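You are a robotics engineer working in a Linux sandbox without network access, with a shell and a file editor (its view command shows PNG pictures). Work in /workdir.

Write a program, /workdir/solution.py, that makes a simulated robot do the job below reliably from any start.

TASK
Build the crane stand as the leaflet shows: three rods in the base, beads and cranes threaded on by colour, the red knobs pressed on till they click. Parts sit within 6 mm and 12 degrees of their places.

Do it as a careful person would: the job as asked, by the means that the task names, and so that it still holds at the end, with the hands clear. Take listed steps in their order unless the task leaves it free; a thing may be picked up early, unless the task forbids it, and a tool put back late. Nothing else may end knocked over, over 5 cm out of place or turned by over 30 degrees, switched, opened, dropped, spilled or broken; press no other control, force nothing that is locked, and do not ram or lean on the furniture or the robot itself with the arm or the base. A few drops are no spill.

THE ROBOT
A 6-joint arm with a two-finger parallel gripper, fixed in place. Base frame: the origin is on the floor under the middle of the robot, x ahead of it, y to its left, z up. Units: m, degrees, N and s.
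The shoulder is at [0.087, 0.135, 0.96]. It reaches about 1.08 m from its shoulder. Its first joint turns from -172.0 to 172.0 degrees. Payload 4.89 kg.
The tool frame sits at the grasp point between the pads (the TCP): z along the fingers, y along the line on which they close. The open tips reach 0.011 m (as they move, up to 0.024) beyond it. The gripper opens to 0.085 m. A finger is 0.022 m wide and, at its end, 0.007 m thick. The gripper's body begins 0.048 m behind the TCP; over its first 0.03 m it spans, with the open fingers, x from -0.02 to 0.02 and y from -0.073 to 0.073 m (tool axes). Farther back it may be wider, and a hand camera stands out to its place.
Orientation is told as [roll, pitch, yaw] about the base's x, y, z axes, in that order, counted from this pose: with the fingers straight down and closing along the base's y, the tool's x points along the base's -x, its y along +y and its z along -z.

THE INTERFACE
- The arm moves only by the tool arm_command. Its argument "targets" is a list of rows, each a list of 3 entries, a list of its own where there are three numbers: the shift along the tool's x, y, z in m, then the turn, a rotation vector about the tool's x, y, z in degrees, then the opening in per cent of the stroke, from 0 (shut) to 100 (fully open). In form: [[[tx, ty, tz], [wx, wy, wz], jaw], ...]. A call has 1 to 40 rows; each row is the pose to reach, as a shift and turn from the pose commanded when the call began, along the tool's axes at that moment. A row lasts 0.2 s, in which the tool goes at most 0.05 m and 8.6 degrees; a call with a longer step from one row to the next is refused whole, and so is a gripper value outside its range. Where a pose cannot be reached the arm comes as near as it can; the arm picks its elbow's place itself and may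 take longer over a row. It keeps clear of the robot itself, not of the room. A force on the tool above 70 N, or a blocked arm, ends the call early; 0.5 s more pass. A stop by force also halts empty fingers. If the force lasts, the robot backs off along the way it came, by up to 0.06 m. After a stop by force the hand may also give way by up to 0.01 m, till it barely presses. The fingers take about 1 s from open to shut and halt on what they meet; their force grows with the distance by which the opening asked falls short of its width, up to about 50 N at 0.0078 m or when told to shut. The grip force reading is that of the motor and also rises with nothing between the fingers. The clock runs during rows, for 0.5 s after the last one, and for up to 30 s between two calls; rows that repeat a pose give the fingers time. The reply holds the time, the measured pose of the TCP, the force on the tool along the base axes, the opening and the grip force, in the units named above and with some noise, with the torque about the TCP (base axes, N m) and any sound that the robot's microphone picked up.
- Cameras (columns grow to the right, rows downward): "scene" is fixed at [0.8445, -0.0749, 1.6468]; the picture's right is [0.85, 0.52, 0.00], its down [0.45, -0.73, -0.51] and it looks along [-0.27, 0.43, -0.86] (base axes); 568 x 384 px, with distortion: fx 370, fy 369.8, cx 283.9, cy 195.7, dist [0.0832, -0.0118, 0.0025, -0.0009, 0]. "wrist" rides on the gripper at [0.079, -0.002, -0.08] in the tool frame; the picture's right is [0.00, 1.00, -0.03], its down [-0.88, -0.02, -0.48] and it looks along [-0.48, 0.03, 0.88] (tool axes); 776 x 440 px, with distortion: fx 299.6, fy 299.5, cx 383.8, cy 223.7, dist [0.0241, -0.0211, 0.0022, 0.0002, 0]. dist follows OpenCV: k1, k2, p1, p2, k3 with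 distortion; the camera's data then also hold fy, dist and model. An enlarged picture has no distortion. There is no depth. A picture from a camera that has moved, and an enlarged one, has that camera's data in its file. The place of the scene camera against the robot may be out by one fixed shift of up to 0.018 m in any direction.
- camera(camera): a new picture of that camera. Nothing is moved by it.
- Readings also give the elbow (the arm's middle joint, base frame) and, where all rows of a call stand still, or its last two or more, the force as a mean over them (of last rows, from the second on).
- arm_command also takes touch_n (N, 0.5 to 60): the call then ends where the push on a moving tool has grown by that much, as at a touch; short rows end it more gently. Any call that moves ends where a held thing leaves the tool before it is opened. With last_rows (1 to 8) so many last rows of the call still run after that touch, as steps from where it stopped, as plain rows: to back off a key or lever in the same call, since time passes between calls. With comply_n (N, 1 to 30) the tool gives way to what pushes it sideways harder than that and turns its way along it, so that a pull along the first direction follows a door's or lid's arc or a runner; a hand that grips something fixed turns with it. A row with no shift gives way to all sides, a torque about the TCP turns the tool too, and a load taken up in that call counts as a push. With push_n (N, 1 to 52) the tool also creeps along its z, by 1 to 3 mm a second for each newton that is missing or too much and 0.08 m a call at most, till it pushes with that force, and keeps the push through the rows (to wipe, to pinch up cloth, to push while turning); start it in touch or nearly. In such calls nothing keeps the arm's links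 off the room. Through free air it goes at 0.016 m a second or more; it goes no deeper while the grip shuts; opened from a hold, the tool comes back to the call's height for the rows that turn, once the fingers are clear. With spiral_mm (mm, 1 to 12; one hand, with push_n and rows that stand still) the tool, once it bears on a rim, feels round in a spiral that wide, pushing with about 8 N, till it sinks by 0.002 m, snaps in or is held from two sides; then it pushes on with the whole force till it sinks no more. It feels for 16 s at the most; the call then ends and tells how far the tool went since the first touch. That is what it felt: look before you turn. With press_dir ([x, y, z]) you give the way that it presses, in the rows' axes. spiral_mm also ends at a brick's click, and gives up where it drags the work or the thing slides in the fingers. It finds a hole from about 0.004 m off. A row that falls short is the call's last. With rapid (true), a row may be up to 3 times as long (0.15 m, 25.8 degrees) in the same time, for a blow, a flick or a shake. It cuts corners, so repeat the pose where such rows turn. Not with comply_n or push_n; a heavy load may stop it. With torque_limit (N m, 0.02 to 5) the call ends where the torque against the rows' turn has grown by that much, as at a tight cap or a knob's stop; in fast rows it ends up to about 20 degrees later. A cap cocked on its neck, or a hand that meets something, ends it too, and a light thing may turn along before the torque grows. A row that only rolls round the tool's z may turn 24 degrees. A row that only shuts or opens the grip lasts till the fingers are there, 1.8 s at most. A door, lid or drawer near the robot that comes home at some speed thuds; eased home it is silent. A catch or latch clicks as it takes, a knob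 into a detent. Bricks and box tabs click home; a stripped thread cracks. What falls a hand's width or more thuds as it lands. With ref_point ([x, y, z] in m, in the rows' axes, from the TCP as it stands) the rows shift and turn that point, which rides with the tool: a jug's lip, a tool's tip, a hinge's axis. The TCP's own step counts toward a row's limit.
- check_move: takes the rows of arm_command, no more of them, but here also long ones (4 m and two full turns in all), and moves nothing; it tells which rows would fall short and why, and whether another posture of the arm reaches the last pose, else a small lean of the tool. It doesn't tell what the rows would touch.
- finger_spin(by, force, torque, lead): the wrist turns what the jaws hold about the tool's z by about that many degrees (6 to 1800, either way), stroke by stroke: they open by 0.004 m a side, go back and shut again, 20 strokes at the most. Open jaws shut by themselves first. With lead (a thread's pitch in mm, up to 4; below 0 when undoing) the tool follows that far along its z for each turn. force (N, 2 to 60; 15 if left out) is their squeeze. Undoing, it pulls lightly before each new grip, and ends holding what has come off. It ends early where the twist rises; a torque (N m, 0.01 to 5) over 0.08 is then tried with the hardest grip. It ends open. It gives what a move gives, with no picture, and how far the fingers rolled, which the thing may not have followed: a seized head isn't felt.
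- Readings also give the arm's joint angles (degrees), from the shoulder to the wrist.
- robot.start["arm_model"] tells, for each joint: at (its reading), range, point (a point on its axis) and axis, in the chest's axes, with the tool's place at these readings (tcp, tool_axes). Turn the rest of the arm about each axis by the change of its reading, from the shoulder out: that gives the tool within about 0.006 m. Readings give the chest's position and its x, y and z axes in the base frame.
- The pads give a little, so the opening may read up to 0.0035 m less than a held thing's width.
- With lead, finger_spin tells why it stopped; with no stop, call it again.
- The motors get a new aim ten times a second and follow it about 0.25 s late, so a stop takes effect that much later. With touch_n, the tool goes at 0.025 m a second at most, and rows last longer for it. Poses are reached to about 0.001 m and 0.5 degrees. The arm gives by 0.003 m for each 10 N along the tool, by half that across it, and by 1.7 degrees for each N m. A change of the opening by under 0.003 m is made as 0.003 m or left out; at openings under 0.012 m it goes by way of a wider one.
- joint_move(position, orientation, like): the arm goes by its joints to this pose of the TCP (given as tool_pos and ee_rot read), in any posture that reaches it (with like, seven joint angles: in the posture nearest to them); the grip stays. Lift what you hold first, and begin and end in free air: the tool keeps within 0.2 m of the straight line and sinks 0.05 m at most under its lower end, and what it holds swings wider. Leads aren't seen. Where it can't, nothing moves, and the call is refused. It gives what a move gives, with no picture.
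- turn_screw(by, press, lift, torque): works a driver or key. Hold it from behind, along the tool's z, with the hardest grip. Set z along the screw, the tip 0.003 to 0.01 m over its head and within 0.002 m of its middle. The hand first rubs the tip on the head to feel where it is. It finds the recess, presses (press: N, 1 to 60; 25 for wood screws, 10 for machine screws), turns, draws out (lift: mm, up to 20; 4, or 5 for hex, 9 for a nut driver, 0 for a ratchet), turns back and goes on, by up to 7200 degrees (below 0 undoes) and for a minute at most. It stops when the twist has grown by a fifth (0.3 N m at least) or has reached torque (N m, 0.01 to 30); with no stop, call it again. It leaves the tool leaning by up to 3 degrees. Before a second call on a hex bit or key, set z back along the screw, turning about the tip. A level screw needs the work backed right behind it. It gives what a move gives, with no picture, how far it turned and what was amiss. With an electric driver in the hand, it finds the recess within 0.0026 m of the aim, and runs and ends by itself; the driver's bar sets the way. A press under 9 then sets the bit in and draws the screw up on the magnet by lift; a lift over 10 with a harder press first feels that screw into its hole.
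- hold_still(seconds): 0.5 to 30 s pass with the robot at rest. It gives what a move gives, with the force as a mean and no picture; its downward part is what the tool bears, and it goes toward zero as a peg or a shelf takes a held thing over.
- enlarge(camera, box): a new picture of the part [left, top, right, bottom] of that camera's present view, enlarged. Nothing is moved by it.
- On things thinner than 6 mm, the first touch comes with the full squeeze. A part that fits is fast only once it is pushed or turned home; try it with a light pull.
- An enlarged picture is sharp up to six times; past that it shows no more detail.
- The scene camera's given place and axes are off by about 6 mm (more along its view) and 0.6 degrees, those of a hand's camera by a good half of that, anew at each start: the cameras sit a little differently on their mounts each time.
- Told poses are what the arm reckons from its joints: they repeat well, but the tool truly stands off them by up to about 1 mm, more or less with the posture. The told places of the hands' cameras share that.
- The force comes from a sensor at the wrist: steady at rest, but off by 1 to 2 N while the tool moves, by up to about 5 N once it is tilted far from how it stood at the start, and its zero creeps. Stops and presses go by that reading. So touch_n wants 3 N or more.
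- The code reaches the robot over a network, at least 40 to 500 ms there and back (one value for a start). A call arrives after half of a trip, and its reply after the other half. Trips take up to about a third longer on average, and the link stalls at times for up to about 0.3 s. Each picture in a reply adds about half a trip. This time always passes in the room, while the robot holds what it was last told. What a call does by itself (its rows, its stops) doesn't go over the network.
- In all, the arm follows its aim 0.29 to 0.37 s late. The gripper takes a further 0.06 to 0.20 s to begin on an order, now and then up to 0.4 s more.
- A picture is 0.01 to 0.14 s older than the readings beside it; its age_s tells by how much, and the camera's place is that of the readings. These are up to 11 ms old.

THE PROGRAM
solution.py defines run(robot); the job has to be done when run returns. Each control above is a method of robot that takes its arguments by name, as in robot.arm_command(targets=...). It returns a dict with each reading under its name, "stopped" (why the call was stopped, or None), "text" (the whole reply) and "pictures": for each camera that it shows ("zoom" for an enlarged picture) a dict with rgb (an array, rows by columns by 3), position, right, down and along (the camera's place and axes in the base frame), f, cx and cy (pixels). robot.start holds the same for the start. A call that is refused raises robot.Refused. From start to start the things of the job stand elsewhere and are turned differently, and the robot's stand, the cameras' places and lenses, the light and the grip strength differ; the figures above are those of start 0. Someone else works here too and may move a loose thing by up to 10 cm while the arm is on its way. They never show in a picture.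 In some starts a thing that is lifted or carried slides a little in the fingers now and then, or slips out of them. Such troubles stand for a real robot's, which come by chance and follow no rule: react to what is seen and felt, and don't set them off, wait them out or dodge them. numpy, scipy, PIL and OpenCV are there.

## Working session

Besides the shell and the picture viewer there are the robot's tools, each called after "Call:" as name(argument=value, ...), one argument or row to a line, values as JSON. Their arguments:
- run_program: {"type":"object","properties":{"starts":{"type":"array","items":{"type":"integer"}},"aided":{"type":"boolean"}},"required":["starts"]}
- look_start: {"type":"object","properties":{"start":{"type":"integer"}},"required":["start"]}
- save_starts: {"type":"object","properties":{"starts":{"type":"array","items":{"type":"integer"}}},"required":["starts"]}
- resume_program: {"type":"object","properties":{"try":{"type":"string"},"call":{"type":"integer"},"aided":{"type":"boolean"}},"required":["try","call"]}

Start 0 reads:
clock: 0.0
tool_pos: [0.6072, 0.0277, 1.0621]
ee_rot: [0.0, 0.0, -0.1]
force: [0.0, 0.0, 0.0]
moment: [0.0, 0.0, 0.0]
finger_gap: 0.0852
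grip_force: 0.1
joint angles: [-11.3, 6.3, 0.0, 95.2, 101.5, 90.0, -11.2]
elbow: [0.107, -0.0021, 1.3819]
chest position: [-0.0, 0.0, 0.9602]
chest axes: [[1.0, -0.0001, 0.0], [0.0001, 1.0, 0.0], [0.0, 0.0, 1.0]]
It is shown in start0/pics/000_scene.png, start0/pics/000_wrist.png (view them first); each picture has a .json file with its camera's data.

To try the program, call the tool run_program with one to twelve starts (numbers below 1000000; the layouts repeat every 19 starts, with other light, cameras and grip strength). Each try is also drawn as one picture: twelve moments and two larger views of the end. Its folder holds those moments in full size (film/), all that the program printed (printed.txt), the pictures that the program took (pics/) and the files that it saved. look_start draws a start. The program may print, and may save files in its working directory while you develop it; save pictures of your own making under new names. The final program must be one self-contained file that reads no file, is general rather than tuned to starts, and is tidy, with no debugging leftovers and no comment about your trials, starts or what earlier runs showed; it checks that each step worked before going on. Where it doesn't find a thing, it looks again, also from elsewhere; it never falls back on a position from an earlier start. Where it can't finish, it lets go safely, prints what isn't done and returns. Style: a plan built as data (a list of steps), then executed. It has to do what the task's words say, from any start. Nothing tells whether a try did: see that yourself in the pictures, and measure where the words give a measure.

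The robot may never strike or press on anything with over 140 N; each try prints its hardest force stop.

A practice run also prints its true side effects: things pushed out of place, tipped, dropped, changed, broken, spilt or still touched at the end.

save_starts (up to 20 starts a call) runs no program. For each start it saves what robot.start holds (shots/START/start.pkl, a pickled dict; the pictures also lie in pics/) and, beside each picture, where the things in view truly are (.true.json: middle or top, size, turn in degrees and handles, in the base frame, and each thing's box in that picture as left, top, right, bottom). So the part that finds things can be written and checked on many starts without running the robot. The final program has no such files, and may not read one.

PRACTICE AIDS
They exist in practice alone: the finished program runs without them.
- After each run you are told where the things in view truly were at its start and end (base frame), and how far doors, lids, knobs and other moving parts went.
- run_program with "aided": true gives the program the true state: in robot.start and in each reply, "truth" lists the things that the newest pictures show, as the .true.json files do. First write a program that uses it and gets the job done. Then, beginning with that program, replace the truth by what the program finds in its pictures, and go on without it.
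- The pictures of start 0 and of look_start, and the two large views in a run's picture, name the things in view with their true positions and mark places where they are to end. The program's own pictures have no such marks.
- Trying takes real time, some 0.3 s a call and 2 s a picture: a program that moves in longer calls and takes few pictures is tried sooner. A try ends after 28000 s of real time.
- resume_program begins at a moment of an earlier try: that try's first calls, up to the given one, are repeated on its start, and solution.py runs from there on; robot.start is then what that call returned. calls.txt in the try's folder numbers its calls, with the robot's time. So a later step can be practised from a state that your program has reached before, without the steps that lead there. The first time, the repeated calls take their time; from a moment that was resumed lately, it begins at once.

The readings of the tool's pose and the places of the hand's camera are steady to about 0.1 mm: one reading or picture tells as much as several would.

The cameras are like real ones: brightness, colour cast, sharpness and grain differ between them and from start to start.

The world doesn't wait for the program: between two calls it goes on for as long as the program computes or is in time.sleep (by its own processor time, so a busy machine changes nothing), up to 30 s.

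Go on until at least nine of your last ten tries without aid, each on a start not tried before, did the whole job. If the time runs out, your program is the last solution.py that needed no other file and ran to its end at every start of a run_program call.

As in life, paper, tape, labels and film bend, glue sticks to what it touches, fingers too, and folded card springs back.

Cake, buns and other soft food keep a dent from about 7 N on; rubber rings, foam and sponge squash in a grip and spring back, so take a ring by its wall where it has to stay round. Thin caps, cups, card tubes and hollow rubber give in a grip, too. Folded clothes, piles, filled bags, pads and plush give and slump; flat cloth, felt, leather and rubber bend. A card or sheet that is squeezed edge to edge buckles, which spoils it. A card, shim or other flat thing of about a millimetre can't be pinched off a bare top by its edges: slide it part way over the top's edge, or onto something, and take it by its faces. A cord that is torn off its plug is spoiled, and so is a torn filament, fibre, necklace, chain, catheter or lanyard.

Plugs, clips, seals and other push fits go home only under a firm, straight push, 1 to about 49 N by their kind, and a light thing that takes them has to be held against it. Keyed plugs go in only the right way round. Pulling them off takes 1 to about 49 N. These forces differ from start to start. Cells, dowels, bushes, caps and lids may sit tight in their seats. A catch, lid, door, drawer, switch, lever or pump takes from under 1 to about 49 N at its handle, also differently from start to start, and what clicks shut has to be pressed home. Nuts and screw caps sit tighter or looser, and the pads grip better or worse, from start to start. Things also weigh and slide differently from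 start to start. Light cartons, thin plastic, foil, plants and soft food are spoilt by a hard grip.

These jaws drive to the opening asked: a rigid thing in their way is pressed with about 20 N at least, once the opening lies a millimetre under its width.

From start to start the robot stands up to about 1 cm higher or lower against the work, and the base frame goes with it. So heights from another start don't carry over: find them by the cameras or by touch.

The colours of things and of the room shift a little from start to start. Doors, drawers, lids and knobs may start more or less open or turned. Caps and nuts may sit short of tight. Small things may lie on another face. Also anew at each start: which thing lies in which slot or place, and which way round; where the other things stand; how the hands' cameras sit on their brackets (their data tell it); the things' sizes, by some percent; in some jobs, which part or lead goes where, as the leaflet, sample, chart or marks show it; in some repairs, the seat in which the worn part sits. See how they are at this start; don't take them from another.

```bash
cd /workdir; ls -laR . | head -50; cat start0/pics/*.json; nproc; python3 -V
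```

```text
.:
total 16
drwxr-xr-x  4 agent agent 4096 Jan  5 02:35 .
drwxr-xr-x 22 root  root  4096 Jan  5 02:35 ..
drwxr-xr-x  2 agent agent 4096 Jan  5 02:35 pics
drwxr-xr-x  3 agent agent 4096 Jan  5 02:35 start0

./pics:
total 8
drwxr-xr-x 2 agent agent 4096 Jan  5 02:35 .
drwxr-xr-x 4 agent agent 4096 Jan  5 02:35 ..

./start0:
total 12
drwxr-xr-x 3 agent agent 4096 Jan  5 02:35 .
drwxr-xr-x 4 agent agent 4096 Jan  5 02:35 ..
drwxr-xr-x 2 agent agent 4096 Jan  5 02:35 pics

./start0/pics:
total 796
drwxr-xr-x 2 agent agent   4096 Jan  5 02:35 .
drwxr-xr-x 3 agent agent   4096 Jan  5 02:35 ..
-rw-r--r-- 1 agent agent    276 Jan  1  1970 000_scene.json
-rw-r--r-- 1 agent agent 382249 Jan  1  1970 000_scene.png
-rw-r--r-- 1 agent agent    276 Jan  1  1970 000_wrist.json
-rw-r--r-- 1 agent agent 410431 Jan  1  1970 000_wrist.png
{"position": [0.8445, -0.0749, 1.6468], "right": [0.8521, 0.5234, 0.0], "down": [0.4506, -0.7336, -0.5087], "along": [-0.2662, 0.4334, -0.861], "f": 370.0, "cx": 283.9, "cy": 195.7, "fy": 369.8, "dist": [0.0832, -0.0118, 0.0025, -0.0009, 0], "model": "radial", "age_s": 0.038}{"position": [0.5279, 0.0271, 1.1412], "right": [0.0021, 0.9995, 0.0293], "down": [0.8767, -0.0159, 0.4808], "along": [0.4811, 0.0247, -0.8764], "f": 299.6, "cx": 383.8, "cy": 223.7, "fy": 299.5, "dist": [0.0241, -0.0211, 0.0022, 0.0002, 0], "model": "radial", "age_s": 0.044}2
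Python 3.13.15
```

View /workdir/start0/pics/000_scene.png

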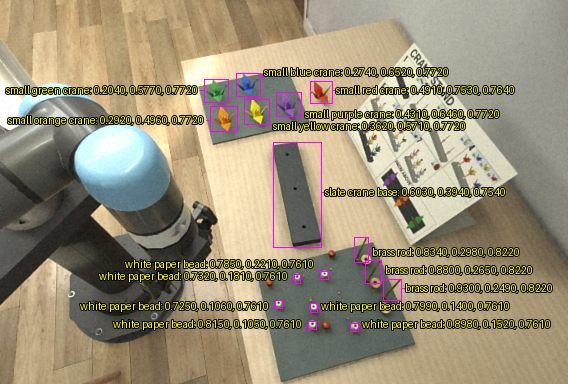

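View /workdir/start0/pics/000_wrist.png

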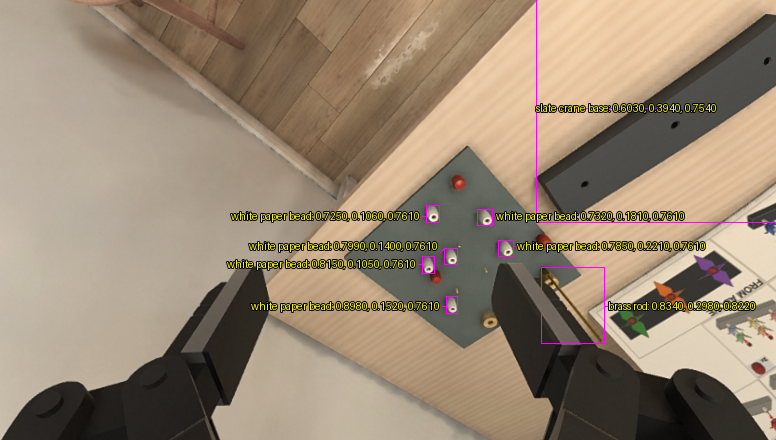

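Call:
save_starts(
  starts=[0,1,2,3,4,5,6,7,8,9,10,11,12,13,14,15,16,17,18],
)

```text
shots/0: start.pkl, pics/000_scene.true.json, pics/000_wrist.true.json
shots/1: start.pkl, pics/000_scene.true.json, pics/000_wrist.true.json
shots/2: start.pkl, pics/000_scene.true.json, pics/000_wrist.true.json
shots/3: start.pkl, pics/000_scene.true.json, pics/000_wrist.true.json
shots/4: start.pkl, pics/000_scene.true.json, pics/000_wrist.true.json
shots/5: start.pkl, pics/000_scene.true.json, pics/000_wrist.true.json
shots/6: start.pkl, pics/000_scene.true.json, pics/000_wrist.true.json
shots/7: start.pkl, pics/000_scene.true.json, pics/000_wrist.true.json
shots/8: start.pkl, pics/000_scene.true.json, pics/000_wrist.true.json
shots/9: start.pkl, pics/000_scene.true.json, pics/000_wrist.true.json
shots/10: start.pkl, pics/000_scene.true.json, pics/000_wrist.true.json
shots/11: start.pkl, pics/000_scene.true.json, pics/000_wrist.true.json
shots/12: start.pkl, pics/000_scene.true.json, pics/000_wrist.true.json
shots/13: start.pkl, pics/000_scene.true.json, pics/000_wrist.true.json
shots/14: start.pkl, pics/000_scene.true.json, pics/000_wrist.true.json
shots/15: start.pkl, pics/000_scene.true.json, pics/000_wrist.true.json
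shots/16: start.pkl, pics/000_scene.true.json, pics/000_wrist.true.json
shots/17: start.pkl, pics/000_scene.true.json, pics/000_wrist.true.json
shots/18: start.pkl, pics/000_scene.true.json, pics/000_wrist.true.json
```

```bash
cd /workdir; ls -R shots/0; cat shots/0/pics/000_scene.true.json; echo; python3 -c "
import pickle
s=pickle.load(open('shots/0/start.pkl','rb'))
for k,v in s.items():
    if k=='pictures':
        for c,p in v.items(): print(c,{a:(b if a!='rgb' else b.shape) for a,b in p.items()})
    else: print(k,repr(v))
"
```

```text
shots/0:
pics
start.pkl

shots/0/pics:
000_scene.json
000_scene.png
000_scene.true.json
000_wrist.json
000_wrist.png
000_wrist.true.json
{"time_s": 0.0, "things": [{"name": "slate crane base", "centre": [0.603, 0.394, 0.754], "size": [0.316, 0.074, 0.028], "yaw": -49.0, "tilt": 0, "foot_top_z": [0.74, 0.768], "box": [273, 142, 321, 247]}, {"name": "brass rod", "centre": [0.834, 0.298, 0.822], "size": [0.008, 0.008, 0.147], "yaw": -14.0, "tilt": 0, "foot_top_z": [0.748, 0.895], "box": [354, 237, 368, 262]}, {"name": "white paper bead", "centre": [0.732, 0.181, 0.761], "size": [0.016, 0.016, 0.026], "yaw": -123.0, "tilt": 0, "foot_top_z": [0.748, 0.774], "box": [294, 274, 300, 283]}, {"name": "small red crane", "centre": [0.491, 0.753, 0.764], "size": [0.083, 0.108, 0.047], "yaw": -126.0, "tilt": 0, "foot_top_z": [0.738, 0.79], "box": [310, 81, 332, 103]}, {"name": "white paper bead", "centre": [0.725, 0.106, 0.761], "size": [0.016, 0.016, 0.026], "yaw": 120.0, "tilt": 0, "foot_top_z": [0.748, 0.774], "box": [275, 300, 282, 308]}, {"name": "small purple crane", "centre": [0.431, 0.646, 0.772], "size": [0.083, 0.108, 0.047], "yaw": 47.0, "tilt": 0, "foot_top_z": [0.746, 0.799], "box": [276, 92, 301, 116]}, {"name": "brass rod", "centre":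 [0.88, 0.265, 0.822], "size": [0.008, 0.008, 0.147], "yaw": 66.0, "tilt": 0, "foot_top_z": [0.748, 0.895], "box": [365, 260, 381, 283]}, {"name": "white paper bead", "centre": [0.799, 0.14, 0.761], "size": [0.016, 0.016, 0.026], "yaw": -20.0, "tilt": 0, "foot_top_z": [0.748, 0.774], "box": [310, 303, 317, 312]}, {"name": "small yellow crane", "centre": [0.362, 0.571, 0.772], "size": [0.083, 0.108, 0.047], "yaw": 47.0, "tilt": 0, "foot_top_z": [0.746, 0.799], "box": [244, 99, 269, 124]}, {"name": "white paper bead", "centre": [0.785, 0.221, 0.761], "size": [0.016, 0.016, 0.026], "yaw": 8.0, "tilt": 0, "foot_top_z": [0.748, 0.774], "box": [320, 271, 328, 279]}, {"name": "small orange crane", "centre": [0.292, 0.496, 0.772], "size": [0.083, 0.108, 0.047], "yaw": 47.0, "tilt": 0, "foot_top_z": [0.746, 0.799], "box": [210, 106, 237, 131]}, {"name": "brass rod", "centre": [0.93, 0.249, 0.822], "size": [0.008, 0.008, 0.147], "yaw": 76.0, "tilt": 0, "foot_top_z": [0.748, 0.895], "box": [383, 279, 401, 300]}, {"name": "white paper bead", "centre": [0.815, 0.105, 0.761], "size": [0.016, 0.016, 0.026], "yaw": -147.0, "tilt": 0, "foot_top_z": [0.748, 0.774], "box": [308, 321, 316, 329]}, {"name": "small blue crane", "centre": [0.274, 0.652, 0.772], "size": [0.083, 0.108, 0.047], "yaw": 47.0, "tilt": 0, "foot_top_z": [0.746, 0.799], "box": [236, 73, 260, 96]}, {"name": "white paper bead", "centre": [0.898, 0.152, 0.761], "size": [0.016, 0.016, 0.026], "yaw": -79.0, "tilt": 0, "foot_top_z": [0.748, 0.774], "box": [350, 323, 358, 331]}, {"name": "small green crane", "centre": [0.204, 0.577, 0.772], "size": [0.083, 0.108, 0.047], "yaw": 47.0, "tilt": 0, "foot_top_z": [0.746, 0.799], "box": [204, 79, 228, 102]}]}
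stopped None
text 'clock: 0.0\ntool_pos: [0.6072, 0.0277, 1.0621]\nee_rot: [0.0, 0.0, -0.1]\nforce: [0.0, 0.0, 0.0]\nmoment: [0.0, 0.0, 0.0]\nfinger_gap: 0.0852\ngrip_force: 0.1\njoint angles: [-11.3, 6.3, 0.0, 95.2, 101.5, 90.0, -11.2]\nelbow: [0.107, -0.0021, 1.3819]\nchest position: [-0.0, 0.0, 0.9602]\nchest axes: [[1.0, -0.0001, 0.0], [0.0001, 1.0, 0.0], [0.0, 0.0, 1.0]]'
clock 0.0
tool_pos [0.6072, 0.0277, 1.0621]
ee_rot [0.0, 0.0, -0.1]
force [0.0, 0.0, 0.0]
moment [0.0, 0.0, 0.0]
finger_gap 0.0852
grip_force 0.1
joint angles [-11.3, 6.3, 0.0, 95.2, 101.5, 90.0, -11.2]
elbow [0.107, -0.0021, 1.3819]
chest position [-0.0, 0.0, 0.9602]
chest axes [[1.0, -0.0001, 0.0], [0.0001, 1.0, 0.0], [0.0, 0.0, 1.0]]
scene {'position': array([ 0.8445, -0.0749,  1.6468]), 'right': array([0.8521, 0.5234, 0.    ]), 'down': array([ 0.4506, -0.7336, -0.5087]), 'along': array([-0.2662,  0.4334, -0.861 ]), 'f': 370.0, 'cx': 283.9, 'cy': 195.7, 'fy': 369.8, 'dist': array([ 0.0832, -0.0118,  0.0025, -0.0009,  0.    ]), 'model': 'radial', 'age_s': 0.038, 'rgb': (384, 568, 3)}
wrist {'position': array([0.5279, 0.0271, 1.1412]), 'right': array([0.0021, 0.9995, 0.0293]), 'down': array([ 0.8767, -0.0159,  0.4808]), 'along': array([ 0.4811,  0.0247, -0.8764]), 'f': 299.6, 'cx': 383.8, 'cy': 223.7, 'fy': 299.5, 'dist': array([ 0.0241, -0.0211,  0.0022,  0.0002,  0.    ]), 'model': 'radial', 'age_s': 0.044, 'rgb': (440, 776, 3)}
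arm_model {'at': [-11.29, 6.34, 0.0, 95.17, 101.53, 89.95, -11.24], 'range': [[-170.0, 170.0], [-95.0, 112.0], [0.0, 0.0], [2.0, 164.0], [-66.0, 273.0], [-170.0, 170.0], [-175.0, 175.0]], 'point': [[0.06, 0.0, 0.0], [0.087, 0.1353, 0.0], [0.087, 0.1353, 0.0], [0.1074, -0.0023, 0.4224], [0.4841, -0.0775, 0.3441], [0.509, 0.047, 0.3441], [0.6071, 0.0275, 0.2442]], 'axis': [[0.0, 0.0, 1.0], [0.1958, 0.9806, 0.0], [0.0, 0.0, 0.0], [0.1958, 0.9806, 0.0], [-0.1958, -0.9806, 0.0], [-0.9806, 0.1958, -0.0003], [0.0004, 0.0008, -1.0]], 'slides': [False, False, False, False, False, False, False], 'tcp': [0.6071, 0.0276, 0.1021], 'tool_axes': [[-1.0, 0.001, -0.0004], [0.001, 1.0, 0.0008], [0.0004, 0.0008, -1.0]]}
```

```bash
cd /workdir; mkdir -p my; python3 -c "
import pickle,cv2,numpy as np
for g in range(0,19,6):
    ims=[]
    for i in range(g,min(g+6,19)):
        s=pickle.load(open(f'shots/{i}/start.pkl','rb'))
        im=s['scene']['rgb'][:,:,::-1].copy()
        print(i,im.shape,s['wrist']['rgb'].shape,s['tool_pos'],s['ee_rot'],s['scene']['position'],s['scene']['f'],s['wrist']['f'],s['chest position'],s['joint angles'])
        im=cv2.resize(im,(710,480))
        cv2.putText(im,str(i),(10,30),0,1,(0,0,255),2)
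        ims.append(im)
    while len(ims)<6: ims.append(ims[0]*0)
    cv2.imwrite(f'my/scenes{g}.png',np.vstack([np.hstack(ims[:3]),np.hstack(ims[3:])]))
"
python3 -c "
import json
for i in range(19):
    t=json.load(open(f'/workdir/shots/{i}/pics/000_scene.true.json'))['things']
    print(i)
    for x in sorted(t,key=lambda x:x['name']):
        if i<3 or 'bead' not in x['name']: print('  ',x['name'],x['centre'],x['size'],x['yaw'],x['tilt'],x['foot_top_z'])
"
```

```text
0
   brass rod [0.834, 0.298, 0.822] [0.008, 0.008, 0.147] -14.0 0 [0.748, 0.895]
   brass rod [0.88, 0.265, 0.822] [0.008, 0.008, 0.147] 66.0 0 [0.748, 0.895]
   brass rod [0.93, 0.249, 0.822] [0.008, 0.008, 0.147] 76.0 0 [0.748, 0.895]
   slate crane base [0.603, 0.394, 0.754] [0.316, 0.074, 0.028] -49.0 0 [0.74, 0.768]
   small blue crane [0.274, 0.652, 0.772] [0.083, 0.108, 0.047] 47.0 0 [0.746, 0.799]
   small green crane [0.204, 0.577, 0.772] [0.083, 0.108, 0.047] 47.0 0 [0.746, 0.799]
   small orange crane [0.292, 0.496, 0.772] [0.083, 0.108, 0.047] 47.0 0 [0.746, 0.799]
   small purple crane [0.431, 0.646, 0.772] [0.083, 0.108, 0.047] 47.0 0 [0.746, 0.799]
   small red crane [0.491, 0.753, 0.764] [0.083, 0.108, 0.047] -126.0 0 [0.738, 0.79]
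   small yellow crane [0.362, 0.571, 0.772] [0.083, 0.108, 0.047] 47.0 0 [0.746, 0.799]
   white paper bead [0.732, 0.181, 0.761] [0.016, 0.016, 0.026] -123.0 0 [0.748, 0.774]
   white paper bead [0.725, 0.106, 0.761] [0.016, 0.016, 0.026] 120.0 0 [0.748, 0.774]
   white paper bead [0.799, 0.14, 0.761] [0.016, 0.016, 0.026] -20.0 0 [0.748, 0.774]
   white paper bead [0.785, 0.221, 0.761] [0.016, 0.016, 0.026] 8.0 0 [0.748, 0.774]
   white paper bead [0.815, 0.105, 0.761] [0.016, 0.016, 0.026] -147.0 0 [0.748, 0.774]
   white paper bead [0.898, 0.152, 0.761] [0.016, 0.016, 0.026] -79.0 0 [0.748, 0.774]
1
   brass rod [0.796, 0.257, 0.814] [0.008, 0.008, 0.145] -78.0 0 [0.742, 0.887]
   brass rod [0.811, 0.234, 0.814] [0.008, 0.008, 0.145] 96.0 0 [0.742, 0.887]
   brass rod [0.875, 0.177, 0.814] [0.008, 0.008, 0.145] -148.0 0 [0.742, 0.887]
   slate crane base [0.569, 0.378, 0.748] [0.31, 0.073, 0.027] 129.0 0 [0.734, 0.761]
   small blue crane [0.333, 0.667, 0.766] [0.082, 0.106, 0.046] 39.0 0 [0.74, 0.791]
   small green crane [0.255, 0.604, 0.766] [0.082, 0.106, 0.046] 39.0 0 [0.74, 0.791]
   small orange crane [0.329, 0.512, 0.766] [0.082, 0.106, 0.046] 39.0 0 [0.74, 0.791]
   small purple crane [0.485, 0.637, 0.766] [0.082, 0.106, 0.046] 39.0 0 [0.74, 0.791]
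   small red crane [0.411, 0.729, 0.766] [0.082, 0.106, 0.046] 39.0 0 [0.74, 0.791]
   small yellow crane [0.407, 0.575, 0.766] [0.082, 0.106, 0.046] 39.0 0 [0.74, 0.791]
   white paper bead [0.693, 0.158, 0.754] [0.016, 0.016, 0.026] -28.0 0 [0.742, 0.767]
   white paper bead [0.732, 0.095, 0.754] [0.016, 0.016, 0.026] 114.0 0 [0.742, 0.767]
   white paper bead [0.746, -0.002, 0.754] [0.016, 0.016, 0.026] -127.0 0 [0.742, 0.767]
   white paper bead [0.764, 0.188, 0.754] [0.016, 0.016, 0.026] 160.0 0 [0.742, 0.767]
   white paper bead [0.626, 0.066, 0.754] [0.016, 0.016, 0.026] 83.0 0 [0.742, 0.767]
   white paper bead [0.795, 0.081, 0.754] [0.016, 0.016, 0.026] 90.0 0 [0.742, 0.767]
2
   brass rod [0.848, 0.279, 0.825] [0.007, 0.007, 0.138] -81.0 0 [0.756, 0.894]
   brass rod [0.877, 0.215, 0.825] [0.007, 0.007, 0.138] -51.0 0 [0.756, 0.894]
   brass rod [0.947, 0.18, 0.825] [0.007, 0.007, 0.138] 164.0 0 [0.756, 0.894]
   slate crane base [0.595, 0.422, 0.762] [0.295, 0.069, 0.026] 63.0 0 [0.749, 0.775]
   small blue crane [0.351, 0.655, 0.779] [0.078, 0.101, 0.044] 44.0 0 [0.755, 0.804]
   small green crane [0.187, 0.622, 0.772] [0.078, 0.101, 0.044] 104.0 0 [0.747, 0.796]
   small orange crane [0.359, 0.509, 0.779] [0.078, 0.101, 0.044] 44.0 0 [0.755, 0.804]
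   small purple crane [0.497, 0.64, 0.779] [0.078, 0.101, 0.044] 44.0 0 [0.755, 0.804]
   small red crane [0.42, 0.721, 0.779] [0.078, 0.101, 0.044] 44.0 0 [0.755, 0.804]
   small yellow crane [0.428, 0.574, 0.779] [0.078, 0.101, 0.044] 44.0 0 [0.755, 0.804]
   white paper bead [0.698, 0.135, 0.768] [0.015, 0.015, 0.024] 47.0 0 [0.756, 0.781]
   white paper bead [0.779, 0.302, 0.761] [0.015, 0.015, 0.024] -150.0 0 [0.749, 0.773]
   white paper bead [0.763, 0.088, 0.768] [0.015, 0.015, 0.024] -158.0 0 [0.756, 0.781]
   white paper bead [0.824, 0.143, 0.768] [0.015, 0.015, 0.024] -85.0 0 [0.756, 0.781]
   white paper bead [0.778, 0.065, 0.768] [0.015, 0.015, 0.024] 6.0 0 [0.756, 0.781]
   white paper bead [0.711, 0.096, 0.768] [0.015, 0.015, 0.024] 19.0 0 [0.756, 0.781]
3
   brass rod [0.852, 0.355, 0.813] [0.008, 0.008, 0.141] 28.0 0 [0.742, 0.884]
   brass rod [0.887, 0.307, 0.813] [0.008, 0.008, 0.141] -81.0 0 [0.742, 0.884]
   brass rod [0.961, 0.288, 0.813] [0.008, 0.008, 0.141] 165.0 0 [0.742, 0.884]
   slate crane base [0.595, 0.5, 0.748] [0.303, 0.071, 0.027] -41.0 0 [0.735, 0.761]
   small blue crane [0.315, 0.745, 0.766] [0.08, 0.103, 0.045] 35.0 0 [0.741, 0.791]
   small green crane [0.2, 0.677, 0.766] [0.08, 0.103, 0.045] -61.0 0 [0.741, 0.791]
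   small orange crane [0.261, 0.634, 0.766] [0.08, 0.103, 0.045] 121.0 0 [0.741, 0.791]
   small purple crane [0.461, 0.707, 0.766] [0.08, 0.103, 0.045] 35.0 0 [0.741, 0.791]
   small red crane [0.395, 0.801, 0.766] [0.08, 0.103, 0.045] 35.0 0 [0.741, 0.791]
   small yellow crane [0.382, 0.651, 0.766] [0.08, 0.103, 0.045] 35.0 0 [0.741, 0.791]
4
   brass rod [0.524, 0.763, 0.83] [0.008, 0.008, 0.144] -84.0 0 [0.758, 0.902]
   brass rod [0.578, 0.743, 0.83] [0.008, 0.008, 0.144] -144.0 0 [0.758, 0.902]
   brass rod [0.63, 0.706, 0.83] [0.008, 0.008, 0.144] -90.0 0 [0.758, 0.902]
   slate crane base [0.24, 0.646, 0.764] [0.308, 0.072, 0.027] 54.0 0 [0.75, 0.777]
   small blue crane [-0.096, 0.67, 0.782] [0.081, 0.105, 0.046] 85.0 0 [0.756, 0.807]
   small green crane [-0.192, 0.531, 0.776] [0.081, 0.105, 0.046] 122.0 30 [0.748, 0.803]
   small orange crane [0.011, 0.56, 0.782] [0.081, 0.105, 0.046] 85.0 0 [0.756, 0.807]
   small purple crane [0.03, 0.758, 0.782] [0.081, 0.105, 0.046] 85.0 0 [0.756, 0.807]
   small red crane [-0.086, 0.769, 0.782] [0.081, 0.105, 0.046] 85.0 0 [0.756, 0.807]
   small yellow crane [0.021, 0.659, 0.782] [0.081, 0.105, 0.046] 85.0 0 [0.756, 0.807]
5
   brass rod [0.769, 0.387, 0.811] [0.008, 0.008, 0.145] -21.0 0 [0.739, 0.884]
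   brass rod [0.818, 0.36, 0.811] [0.008, 0.008, 0.145] 59.0 0 [0.739, 0.884]
   brass rod [0.86, 0.357, 0.811] [0.008, 0.008, 0.145] -95.0 0 [0.739, 0.884]
   slate crane base [0.54, 0.425, 0.745] [0.31, 0.073, 0.028] -74.0 0 [0.731, 0.758]
   small blue crane [0.265, 0.708, 0.763] [0.082, 0.106, 0.046] 45.0 0 [0.737, 0.789]
   small green crane [0.134, 0.653, 0.763] [0.082, 0.106, 0.046] 48.0 0 [0.737, 0.789]
   small orange crane [0.278, 0.554, 0.763] [0.082, 0.106, 0.046] 45.0 0 [0.737, 0.789]
   small purple crane [0.42, 0.696, 0.763] [0.082, 0.106, 0.046] 45.0 0 [0.737, 0.789]
   small red crane [0.336, 0.779, 0.763] [0.082, 0.106, 0.046] 45.0 0 [0.737, 0.789]
   small yellow crane [0.349, 0.625, 0.763] [0.082, 0.106, 0.046] 45.0 0 [0.737, 0.789]
6
   brass rod [0.886, 0.489, 0.828] [0.008, 0.008, 0.146] -7.0 0 [0.755, 0.901]
   brass rod [0.925, 0.417, 0.828] [0.008, 0.008, 0.146] 109.0 0 [0.755, 0.901]
   brass rod [0.949, 0.413, 0.828] [0.008, 0.008, 0.146] 84.0 0 [0.755, 0.901]
   slate crane base [0.616, 0.486, 0.761] [0.314, 0.073, 0.028] -23.0 0 [0.747, 0.775]
   small blue crane [0.329, 0.759, 0.779] [0.083, 0.107, 0.047] 49.0 0 [0.753, 0.805]
   small green crane [0.205, 0.707, 0.779] [0.083, 0.107, 0.047] -63.0 0 [0.753, 0.805]
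   small orange crane [0.354, 0.604, 0.779] [0.083, 0.107, 0.047] 49.0 0 [0.753, 0.805]
   small purple crane [0.486, 0.758, 0.779] [0.083, 0.107, 0.047] 49.0 0 [0.753, 0.805]
   small red crane [0.527, 0.858, 0.771] [0.083, 0.107, 0.047] 117.0 0 [0.745, 0.797]
   small yellow crane [0.42, 0.681, 0.779] [0.083, 0.107, 0.047] 49.0 0 [0.753, 0.805]
7
   brass rod [0.839, 0.204, 0.814] [0.008, 0.008, 0.143] 60.0 0 [0.742, 0.885]
   brass rod [0.852, 0.174, 0.814] [0.008, 0.008, 0.143] -116.0 0 [0.742, 0.885]
   brass rod [0.904, 0.172, 0.814] [0.008, 0.008, 0.143] -45.0 0 [0.742, 0.885]
   slate crane base [0.521, 0.347, 0.748] [0.305, 0.072, 0.027] -135.0 0 [0.735, 0.762]
   small blue crane [0.325, 0.581, 0.766] [0.08, 0.104, 0.046] 45.0 0 [0.741, 0.791]
   small green crane [0.255, 0.512, 0.766] [0.08, 0.104, 0.046] 45.0 0 [0.741, 0.791]
   small orange crane [0.336, 0.429, 0.766] [0.08, 0.104, 0.046] 45.0 0 [0.741, 0.791]
   small purple crane [0.477, 0.568, 0.766] [0.08, 0.104, 0.046] 45.0 0 [0.741, 0.791]
   small red crane [0.455, 0.74, 0.758] [0.08, 0.104, 0.046] -179.0 0 [0.733, 0.784]
   small yellow crane [0.406, 0.498, 0.766] [0.08, 0.104, 0.046] 45.0 0 [0.741, 0.791]
8
   brass rod [0.823, 0.335, 0.821] [0.008, 0.008, 0.138] -83.0 0 [0.752, 0.89]
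   brass rod [0.852, 0.302, 0.821] [0.008, 0.008, 0.138] -34.0 0 [0.752, 0.89]
   brass rod [0.905, 0.292, 0.821] [0.008, 0.008, 0.138] -27.0 0 [0.752, 0.89]
   slate crane base [0.583, 0.466, 0.757] [0.297, 0.069, 0.026] -39.0 0 [0.744, 0.77]
   small blue crane [0.329, 0.715, 0.774] [0.078, 0.101, 0.044] 49.0 0 [0.75, 0.799]
   small green crane [0.181, 0.67, 0.767] [0.078, 0.101, 0.044] 120.0 0 [0.742, 0.792]
   small orange crane [0.352, 0.569, 0.774] [0.078, 0.101, 0.044] 49.0 0 [0.75, 0.799]
   small purple crane [0.477, 0.715, 0.774] [0.078, 0.101, 0.044] 49.0 0 [0.75, 0.799]
   small red crane [0.391, 0.788, 0.774] [0.078, 0.101, 0.044] 49.0 0 [0.75, 0.799]
   small yellow crane [0.414, 0.642, 0.774] [0.078, 0.101, 0.044] 49.0 0 [0.75, 0.799]
9
   brass rod [0.891, 0.308, 0.811] [0.008, 0.008, 0.144] 21.0 0 [0.739, 0.883]
   brass rod [0.941, 0.286, 0.811] [0.008, 0.008, 0.144] 172.0 0 [0.739, 0.883]
   brass rod [0.991, 0.215, 0.811] [0.008, 0.008, 0.144] 92.0 0 [0.739, 0.883]
   slate crane base [0.644, 0.416, 0.745] [0.308, 0.072, 0.027] -169.0 0 [0.731, 0.758]
   small blue crane [0.379, 0.712, 0.763] [0.081, 0.105, 0.046] 35.0 0 [0.737, 0.788]
   small green crane [0.297, 0.656, 0.763] [0.081, 0.105, 0.046] 35.0 0 [0.737, 0.788]
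   small orange crane [0.363, 0.56, 0.763] [0.081, 0.105, 0.046] 35.0 0 [0.737, 0.788]
   small purple crane [0.527, 0.673, 0.763] [0.081, 0.105, 0.046] 35.0 0 [0.737, 0.788]
   small red crane [0.46, 0.769, 0.763] [0.081, 0.105, 0.046] 35.0 0 [0.737, 0.788]
   small yellow crane [0.445, 0.616, 0.763] [0.081, 0.105, 0.046] 35.0 0 [0.737, 0.788]
10
   brass rod [0.906, 0.363, 0.811] [0.008, 0.008, 0.138] 158.0 0 [0.742, 0.88]
   brass rod [0.94, 0.323, 0.811] [0.008, 0.008, 0.138] 100.0 0 [0.742, 0.88]
   brass rod [0.979, 0.285, 0.811] [0.008, 0.008, 0.138] 6.0 0 [0.742, 0.88]
   slate crane base [0.634, 0.502, 0.747] [0.297, 0.069, 0.026] -76.0 0 [0.734, 0.76]
   small blue crane [0.406, 0.76, 0.765] [0.078, 0.101, 0.044] 37.0 0 [0.74, 0.789]
   small green crane [0.246, 0.713, 0.757] [0.078, 0.101, 0.044] -52.0 0 [0.733, 0.782]
   small orange crane [0.327, 0.6, 0.757] [0.078, 0.101, 0.044] 175.0 0 [0.733, 0.782]
   small purple crane [0.55, 0.728, 0.765] [0.078, 0.101, 0.044] 37.0 0 [0.74, 0.789]
   small red crane [0.482, 0.818, 0.765] [0.078, 0.101, 0.044] 37.0 0 [0.74, 0.789]
   small yellow crane [0.473, 0.67, 0.765] [0.078, 0.101, 0.044] 37.0 0 [0.74, 0.789]
11
   brass rod [0.888, 0.377, 0.811] [0.007, 0.007, 0.138] 13.0 0 [0.742, 0.88]
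   brass rod [0.931, 0.345, 0.811] [0.007, 0.007, 0.138] -75.0 0 [0.742, 0.88]
   brass rod [0.964, 0.262, 0.811] [0.007, 0.007, 0.138] 101.0 0 [0.742, 0.88]
   slate crane base [0.618, 0.526, 0.747] [0.295, 0.069, 0.026] -152.0 0 [0.734, 0.76]
   small blue crane [0.382, 0.714, 0.765] [0.078, 0.101, 0.044] 43.0 0 [0.74, 0.789]
   small green crane [0.312, 0.649, 0.765] [0.078, 0.101, 0.044] 43.0 0 [0.74, 0.789]
   small orange crane [0.389, 0.567, 0.765] [0.078, 0.101, 0.044] 43.0 0 [0.74, 0.789]
   small purple crane [0.538, 0.861, 0.757] [0.078, 0.101, 0.044] 68.0 0 [0.733, 0.782]
   small red crane [0.451, 0.78, 0.765] [0.078, 0.101, 0.044] 43.0 0 [0.74, 0.789]
   small yellow crane [0.459, 0.633, 0.765] [0.078, 0.101, 0.044] 43.0 0 [0.74, 0.789]
12
   brass rod [0.869, 0.307, 0.829] [0.008, 0.008, 0.147] -115.0 0 [0.755, 0.902]
   brass rod [0.895, 0.276, 0.829] [0.008, 0.008, 0.147] 109.0 0 [0.755, 0.902]
   brass rod [0.924, 0.215, 0.829] [0.008, 0.008, 0.147] 178.0 0 [0.755, 0.902]
   slate crane base [0.595, 0.427, 0.761] [0.315, 0.074, 0.028] -85.0 0 [0.747, 0.775]
   small blue crane [0.324, 0.694, 0.779] [0.083, 0.108, 0.047] 45.0 0 [0.753, 0.806]
   small green crane [0.167, 0.675, 0.771] [0.083, 0.108, 0.047] -153.0 0 [0.745, 0.798]
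   small orange crane [0.336, 0.537, 0.779] [0.083, 0.108, 0.047] 45.0 0 [0.753, 0.806]
   small purple crane [0.48, 0.681, 0.779] [0.083, 0.108, 0.047] 45.0 0 [0.753, 0.806]
   small red crane [0.466, 0.849, 0.771] [0.083, 0.108, 0.047] -93.0 0 [0.745, 0.798]
   small yellow crane [0.408, 0.609, 0.779] [0.083, 0.108, 0.047] 45.0 0 [0.753, 0.806]
13
   brass rod [0.789, 0.161, 0.821] [0.008, 0.008, 0.14] 117.0 0 [0.751, 0.891]
   brass rod [0.821, 0.156, 0.821] [0.008, 0.008, 0.14] 79.0 0 [0.751, 0.891]
   brass rod [0.872, 0.093, 0.821] [0.008, 0.008, 0.14] 10.0 0 [0.751, 0.891]
   slate crane base [0.569, 0.34, 0.757] [0.3, 0.07, 0.027] 23.0 0 [0.743, 0.77]
   small blue crane [0.36, 0.581, 0.774] [0.079, 0.103, 0.045] 39.0 0 [0.749, 0.799]
   small green crane [0.284, 0.52, 0.774] [0.079, 0.103, 0.045] 39.0 0 [0.749, 0.799]
   small orange crane [0.356, 0.431, 0.774] [0.079, 0.103, 0.045] 39.0 0 [0.749, 0.799]
   small purple crane [0.507, 0.553, 0.774] [0.079, 0.103, 0.045] 39.0 0 [0.749, 0.799]
   small red crane [0.436, 0.642, 0.774] [0.079, 0.103, 0.045] 39.0 0 [0.749, 0.799]
   small yellow crane [0.432, 0.492, 0.774] [0.079, 0.103, 0.045] 39.0 0 [0.749, 0.799]
14
   brass rod [0.883, 0.309, 0.825] [0.008, 0.008, 0.14] -178.0 0 [0.755, 0.895]
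   brass rod [0.933, 0.283, 0.825] [0.008, 0.008, 0.14] 15.0 0 [0.755, 0.895]
   brass rod [0.98, 0.233, 0.825] [0.008, 0.008, 0.14] 78.0 0 [0.755, 0.895]
   slate crane base [0.659, 0.363, 0.761] [0.3, 0.07, 0.027] 107.0 0 [0.748, 0.774]
   small blue crane [0.384, 0.644, 0.779] [0.079, 0.102, 0.045] 46.0 0 [0.754, 0.804]
   small green crane [0.317, 0.574, 0.779] [0.079, 0.102, 0.045] 46.0 0 [0.754, 0.804]
   small orange crane [0.399, 0.495, 0.779] [0.079, 0.102, 0.045] 46.0 0 [0.754, 0.804]
   small purple crane [0.614, 0.744, 0.771] [0.079, 0.102, 0.045] 152.0 0 [0.746, 0.796]
   small red crane [0.529, 0.812, 0.771] [0.079, 0.102, 0.045] 43.0 0 [0.746, 0.796]
   small yellow crane [0.466, 0.565, 0.779] [0.079, 0.102, 0.045] 46.0 0 [0.754, 0.804]
15
   brass rod [0.818, 0.327, 0.812] [0.008, 0.008, 0.141] 122.0 0 [0.742, 0.882]
   brass rod [0.871, 0.261, 0.812] [0.008, 0.008, 0.141] -7.0 0 [0.742, 0.882]
   brass rod [0.93, 0.217, 0.812] [0.008, 0.008, 0.141] 68.0 0 [0.742, 0.882]
   slate crane base [0.63, 0.366, 0.747] [0.301, 0.071, 0.027] -140.0 0 [0.734, 0.761]
   small blue crane [0.347, 0.652, 0.765] [0.079, 0.103, 0.045] 46.0 0 [0.74, 0.79]
   small green crane [0.279, 0.583, 0.765] [0.079, 0.103, 0.045] 46.0 0 [0.74, 0.79]
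   small orange crane [0.36, 0.502, 0.765] [0.079, 0.103, 0.045] 46.0 0 [0.74, 0.79]
   small purple crane [0.528, 0.768, 0.757] [0.079, 0.103, 0.045] 36.0 0 [0.732, 0.782]
   small red crane [0.415, 0.722, 0.765] [0.079, 0.103, 0.045] 46.0 0 [0.74, 0.79]
   small yellow crane [0.428, 0.572, 0.765] [0.079, 0.103, 0.045] 46.0 0 [0.74, 0.79]
16
   brass rod [0.896, 0.333, 0.811] [0.007, 0.007, 0.138] 0.0 0 [0.743, 0.88]
   brass rod [0.924, 0.323, 0.811] [0.007, 0.007, 0.138] 54.0 0 [0.743, 0.88]
   brass rod [0.984, 0.255, 0.811] [0.007, 0.007, 0.138] -159.0 0 [0.743, 0.88]
   slate crane base [0.596, 0.529, 0.748] [0.295, 0.069, 0.026] 49.0 0 [0.735, 0.761]
   small blue crane [0.324, 0.762, 0.76] [0.078, 0.101, 0.044] -78.0 31 [0.733, 0.788]
   small green crane [0.254, 0.701, 0.758] [0.078, 0.101, 0.044] 146.0 0 [0.734, 0.782]
   small orange crane [0.413, 0.561, 0.765] [0.078, 0.101, 0.044] 51.0 0 [0.741, 0.79]
   small purple crane [0.532, 0.709, 0.765] [0.078, 0.101, 0.044] 51.0 0 [0.741, 0.79]
   small red crane [0.562, 0.838, 0.758] [0.078, 0.101, 0.044] 124.0 0 [0.734, 0.782]
   small yellow crane [0.473, 0.635, 0.765] [0.078, 0.101, 0.044] 51.0 0 [0.741, 0.79]
17
   brass rod [0.769, 0.326, 0.815] [0.008, 0.008, 0.147] -83.0 0 [0.742, 0.888]
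   brass rod [0.827, 0.328, 0.815] [0.008, 0.008, 0.147] 100.0 0 [0.742, 0.888]
   brass rod [0.865, 0.28, 0.815] [0.008, 0.008, 0.147] -14.0 0 [0.742, 0.888]
   slate crane base [0.553, 0.466, 0.748] [0.314, 0.074, 0.028] -20.0 0 [0.734, 0.762]
   small blue crane [0.273, 0.722, 0.766] [0.083, 0.107, 0.047] 40.0 0 [0.74, 0.792]
   small green crane [0.196, 0.656, 0.766] [0.083, 0.107, 0.047] 40.0 0 [0.74, 0.792]
   small orange crane [0.273, 0.565, 0.766] [0.083, 0.107, 0.047] 40.0 0 [0.74, 0.792]
   small purple crane [0.427, 0.697, 0.766] [0.083, 0.107, 0.047] 40.0 0 [0.74, 0.792]
   small red crane [0.35, 0.788, 0.766] [0.083, 0.107, 0.047] 40.0 0 [0.74, 0.792]
   small yellow crane [0.35, 0.631, 0.766] [0.083, 0.107, 0.047] 40.0 0 [0.74, 0.792]
18
   brass rod [0.921, 0.334, 0.818] [0.008, 0.008, 0.139] -56.0 0 [0.749, 0.888]
   brass rod [0.955, 0.307, 0.818] [0.008, 0.008, 0.139] 47.0 0 [0.749, 0.888]
   brass rod [1.006, 0.219, 0.818] [0.008, 0.008, 0.139] 173.0 0 [0.749, 0.888]
   slate crane base [0.691, 0.451, 0.754] [0.298, 0.07, 0.026] -88.0 0 [0.741, 0.767]
   small blue crane [0.449, 0.718, 0.772] [0.078, 0.102, 0.045] 49.0 0 [0.747, 0.796]
   small green crane [0.318, 0.693, 0.766] [0.078, 0.102, 0.045] 165.0 35 [0.737, 0.796]
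   small orange crane [0.471, 0.571, 0.772] [0.078, 0.102, 0.045] 49.0 0 [0.747, 0.796]
   small purple crane [0.598, 0.716, 0.772] [0.078, 0.102, 0.045] 49.0 0 [0.747, 0.796]
   small red crane [0.513, 0.79, 0.772] [0.078, 0.102, 0.045] 49.0 0 [0.747, 0.796]
   small yellow crane [0.535, 0.644, 0.772] [0.078, 0.102, 0.045] 49.0 0 [0.747, 0.796]Traceback (most recent call last):
  File "<string>", line 7, in <module>
    im=s['scene']['rgb'][:,:,::-1].copy()
       ~^^^^^^^^^
KeyError: 'scene'
```

View /workdir/my/scenes0.png

```text
The path /workdir/my/scenes0.png does not exist. Please provide a valid path.
```

```bash
cd /workdir; mkdir -p my; python3 -c "
import pickle,cv2,numpy as np
for g in range(0,19,6):
    ims=[]
    for i in range(g,min(g+6,19)):
        s=pickle.load(open(f'shots/{i}/start.pkl','rb'))
        P=s['pictures']
        im=P['scene']['rgb'][:,:,::-1].copy()
        print(i,im.shape,P['wrist']['rgb'].shape,s['tool_pos'],s['ee_rot'],P['scene']['position'],P['scene']['f'],P['wrist']['f'],s['chest position'],s['joint angles'])
        im=cv2.resize(im,(710,480))
        cv2.putText(im,str(i),(10,30),0,1,(0,0,255),2)
        ims.append(im)
    while len(ims)<6: ims.append(ims[0]*0)
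    cv2.imwrite(f'my/scenes{g}.png',np.vstack([np.hstack(ims[:3]),np.hstack(ims[3:])]))
"

```

```text
0 (384, 568, 3) (440, 776, 3) [0.6072, 0.0277, 1.0621] [0.0, 0.0, -0.1] [ 0.8445 -0.0749  1.6468] 370.0 299.6 [-0.0, 0.0, 0.9602] [-11.3, 6.3, 0.0, 95.2, 101.5, 90.0, -11.2]
1 (384, 568, 3) (440, 776, 3) [0.2137, 0.5571, 1.0041] [0.1, 0.0, 0.1] [ 0.5811 -0.2559  1.5971] 375.0 298.2 [0.0, -0.0001, 0.9601] [61.1, 12.5, 0.0, 96.8, 109.3, 90.0, 61.1]
2 (384, 568, 3) (440, 776, 3) [0.234, 0.5342, 0.9986] [0.0, 0.0, 0.0] [ 0.5121 -0.316   1.5052] 472.7 307.0 [-0.0002, -0.0001, 0.96] [58.2, 10.6, 0.0, 99.8, 110.5, 90.0, 58.2]
3 (384, 568, 3) (440, 776, 3) [0.171, 0.4947, 1.0533] [0.0, 0.0, 0.0] [ 0.6659 -0.1724  1.6424] 385.9 309.0 [-0.0001, 0.0001, 0.9598] [62.0, 1.0, 0.0, 102.2, 103.2, 90.0, 62.1]
4 (384, 568, 3) (440, 776, 3) [0.0778, 0.5831, 1.0889] [0.0, 0.0, 0.0] [-0.3799  0.102   1.4307] 420.3 289.9 [0.0, 0.0001, 0.9599] [75.0, 10.7, 0.0, 86.1, 96.8, 90.0, 75.0]
5 (384, 568, 3) (440, 776, 3) [0.3583, 0.4487, 1.0062] [0.0, 0.1, 0.0] [ 0.5928 -0.2134  1.5227] 455.2 302.5 [-0.0001, -0.0001, 0.96] [41.9, 7.2, 0.0, 102.6, 109.8, 89.9, 41.9]
6 (384, 568, 3) (440, 776, 3) [0.5258, 0.1953, 1.0978] [0.0, 0.0, -0.1] [0.8133 0.0038 1.6605] 365.6 309.7 [0.0, -0.0, 0.9601] [7.4, -0.3, 0.0, 97.0, 96.7, 90.0, 7.4]
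7 (384, 568, 3) (440, 776, 3) [0.2938, 0.3685, 1.058] [0.0, 0.0, 0.2] [0.4389 0.1344 1.8555] 492.0 288.7 [-0.0, 0.0, 0.9601] [39.7, -9.3, 0.0, 111.0, 101.7, 90.0, 39.6]
8 (384, 568, 3) (440, 776, 3) [0.5097, 0.2336, 1.0003] [0.0, 0.0, -0.1] [0.4092 0.2738 1.8535] 454.2 295.7 [0.0001, 0.0, 0.9599] [12.1, 3.1, 0.0, 108.1, 111.3, 90.0, 12.2]
9 (384, 568, 3) (440, 776, 3) [0.3652, 0.5117, 1.0302] [-0.1, 0.0, 0.0] [ 0.7422 -0.1662  1.6392] 354.4 266.3 [0.0001, 0.0, 0.9601] [46.2, 13.9, 0.0, 90.9, 104.7, 90.0, 46.2]
10 (384, 568, 3) (440, 776, 3) [0.3309, 0.316, 1.0406] [0.0, 0.0, 0.0] [ 0.5674 -0.1006  1.613 ] 422.1 289.0 [-0.0, -0.0, 0.96] [30.6, -11.7, 0.0, 115.5, 103.8, 90.0, 30.6]
11 (384, 568, 3) (440, 776, 3) [0.6242, 0.0997, 0.9872] [0.0, 0.1, 0.0] [-0.1773  0.4367  1.3582] 475.7 333.1 [0.0002, 0.0001, 0.96] [-3.5, 12.7, 0.0, 99.1, 111.7, 90.0, -3.5]
12 (384, 568, 3) (440, 776, 3) [0.528, 0.2222, 1.0091] [0.1, 0.0, 0.1] [0.43   0.1957 1.8516] 400.9 259.0 [-0.0001, 0.0001, 0.9601] [10.4, 4.2, 0.0, 105.6, 109.8, 89.9, 10.3]
13 (384, 568, 3) (440, 776, 3) [0.6227, 0.1322, 1.0829] [0.0, -0.1, 0.1] [ 0.4541 -0.5166  1.3749] 476.8 322.0 [-0.0001, -0.0001, 0.96] [-0.2, 10.0, 0.0, 87.9, 97.9, 90.0, -0.3]
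14 (384, 568, 3) (440, 776, 3) [0.5608, -0.0099, 1.0524] [-0.1, 0.0, 0.0] [-0.16    0.4889  1.4082] 458.0 290.4 [-0.0, 0.0, 0.96] [-16.6, 0.1, 0.0, 103.2, 103.4, 90.1, -16.6]
15 (384, 568, 3) (440, 776, 3) [0.5338, 0.169, 1.056] [0.1, 0.2, -0.5] [-0.1133  0.4962  1.42  ] 425.1 304.9 [0.0, -0.0002, 0.96] [4.1, 0.4, 0.0, 102.3, 102.6, 89.9, 4.7]
16 (384, 568, 3) (440, 776, 3) [0.5588, 0.048, 1.0465] [0.0, 0.0, 0.0] [-0.3547  0.352   1.1122] 494.2 274.0 [0.0001, 0.0001, 0.96] [-10.0, 0.4, 0.0, 103.9, 104.2, 90.0, -10.0]
17 (384, 568, 3) (440, 776, 3) [0.5576, 0.0585, 1.0175] [0.0, 0.0, 0.0] [0.151  0.2609 1.7618] 494.7 334.5 [-0.0002, 0.0001, 0.9602] [-8.8, 1.5, 0.0, 107.1, 108.6, 90.0, -8.8]
18 (384, 568, 3) (440, 776, 3) [0.5575, 0.0604, 1.0815] [0.0, -0.1, 0.0] [0.3777 0.0844 2.1212] 521.9 307.0 [0.0001, 0.0, 0.9599] [-8.6, -0.6, 0.0, 99.7, 99.1, 90.0, -8.6]
```

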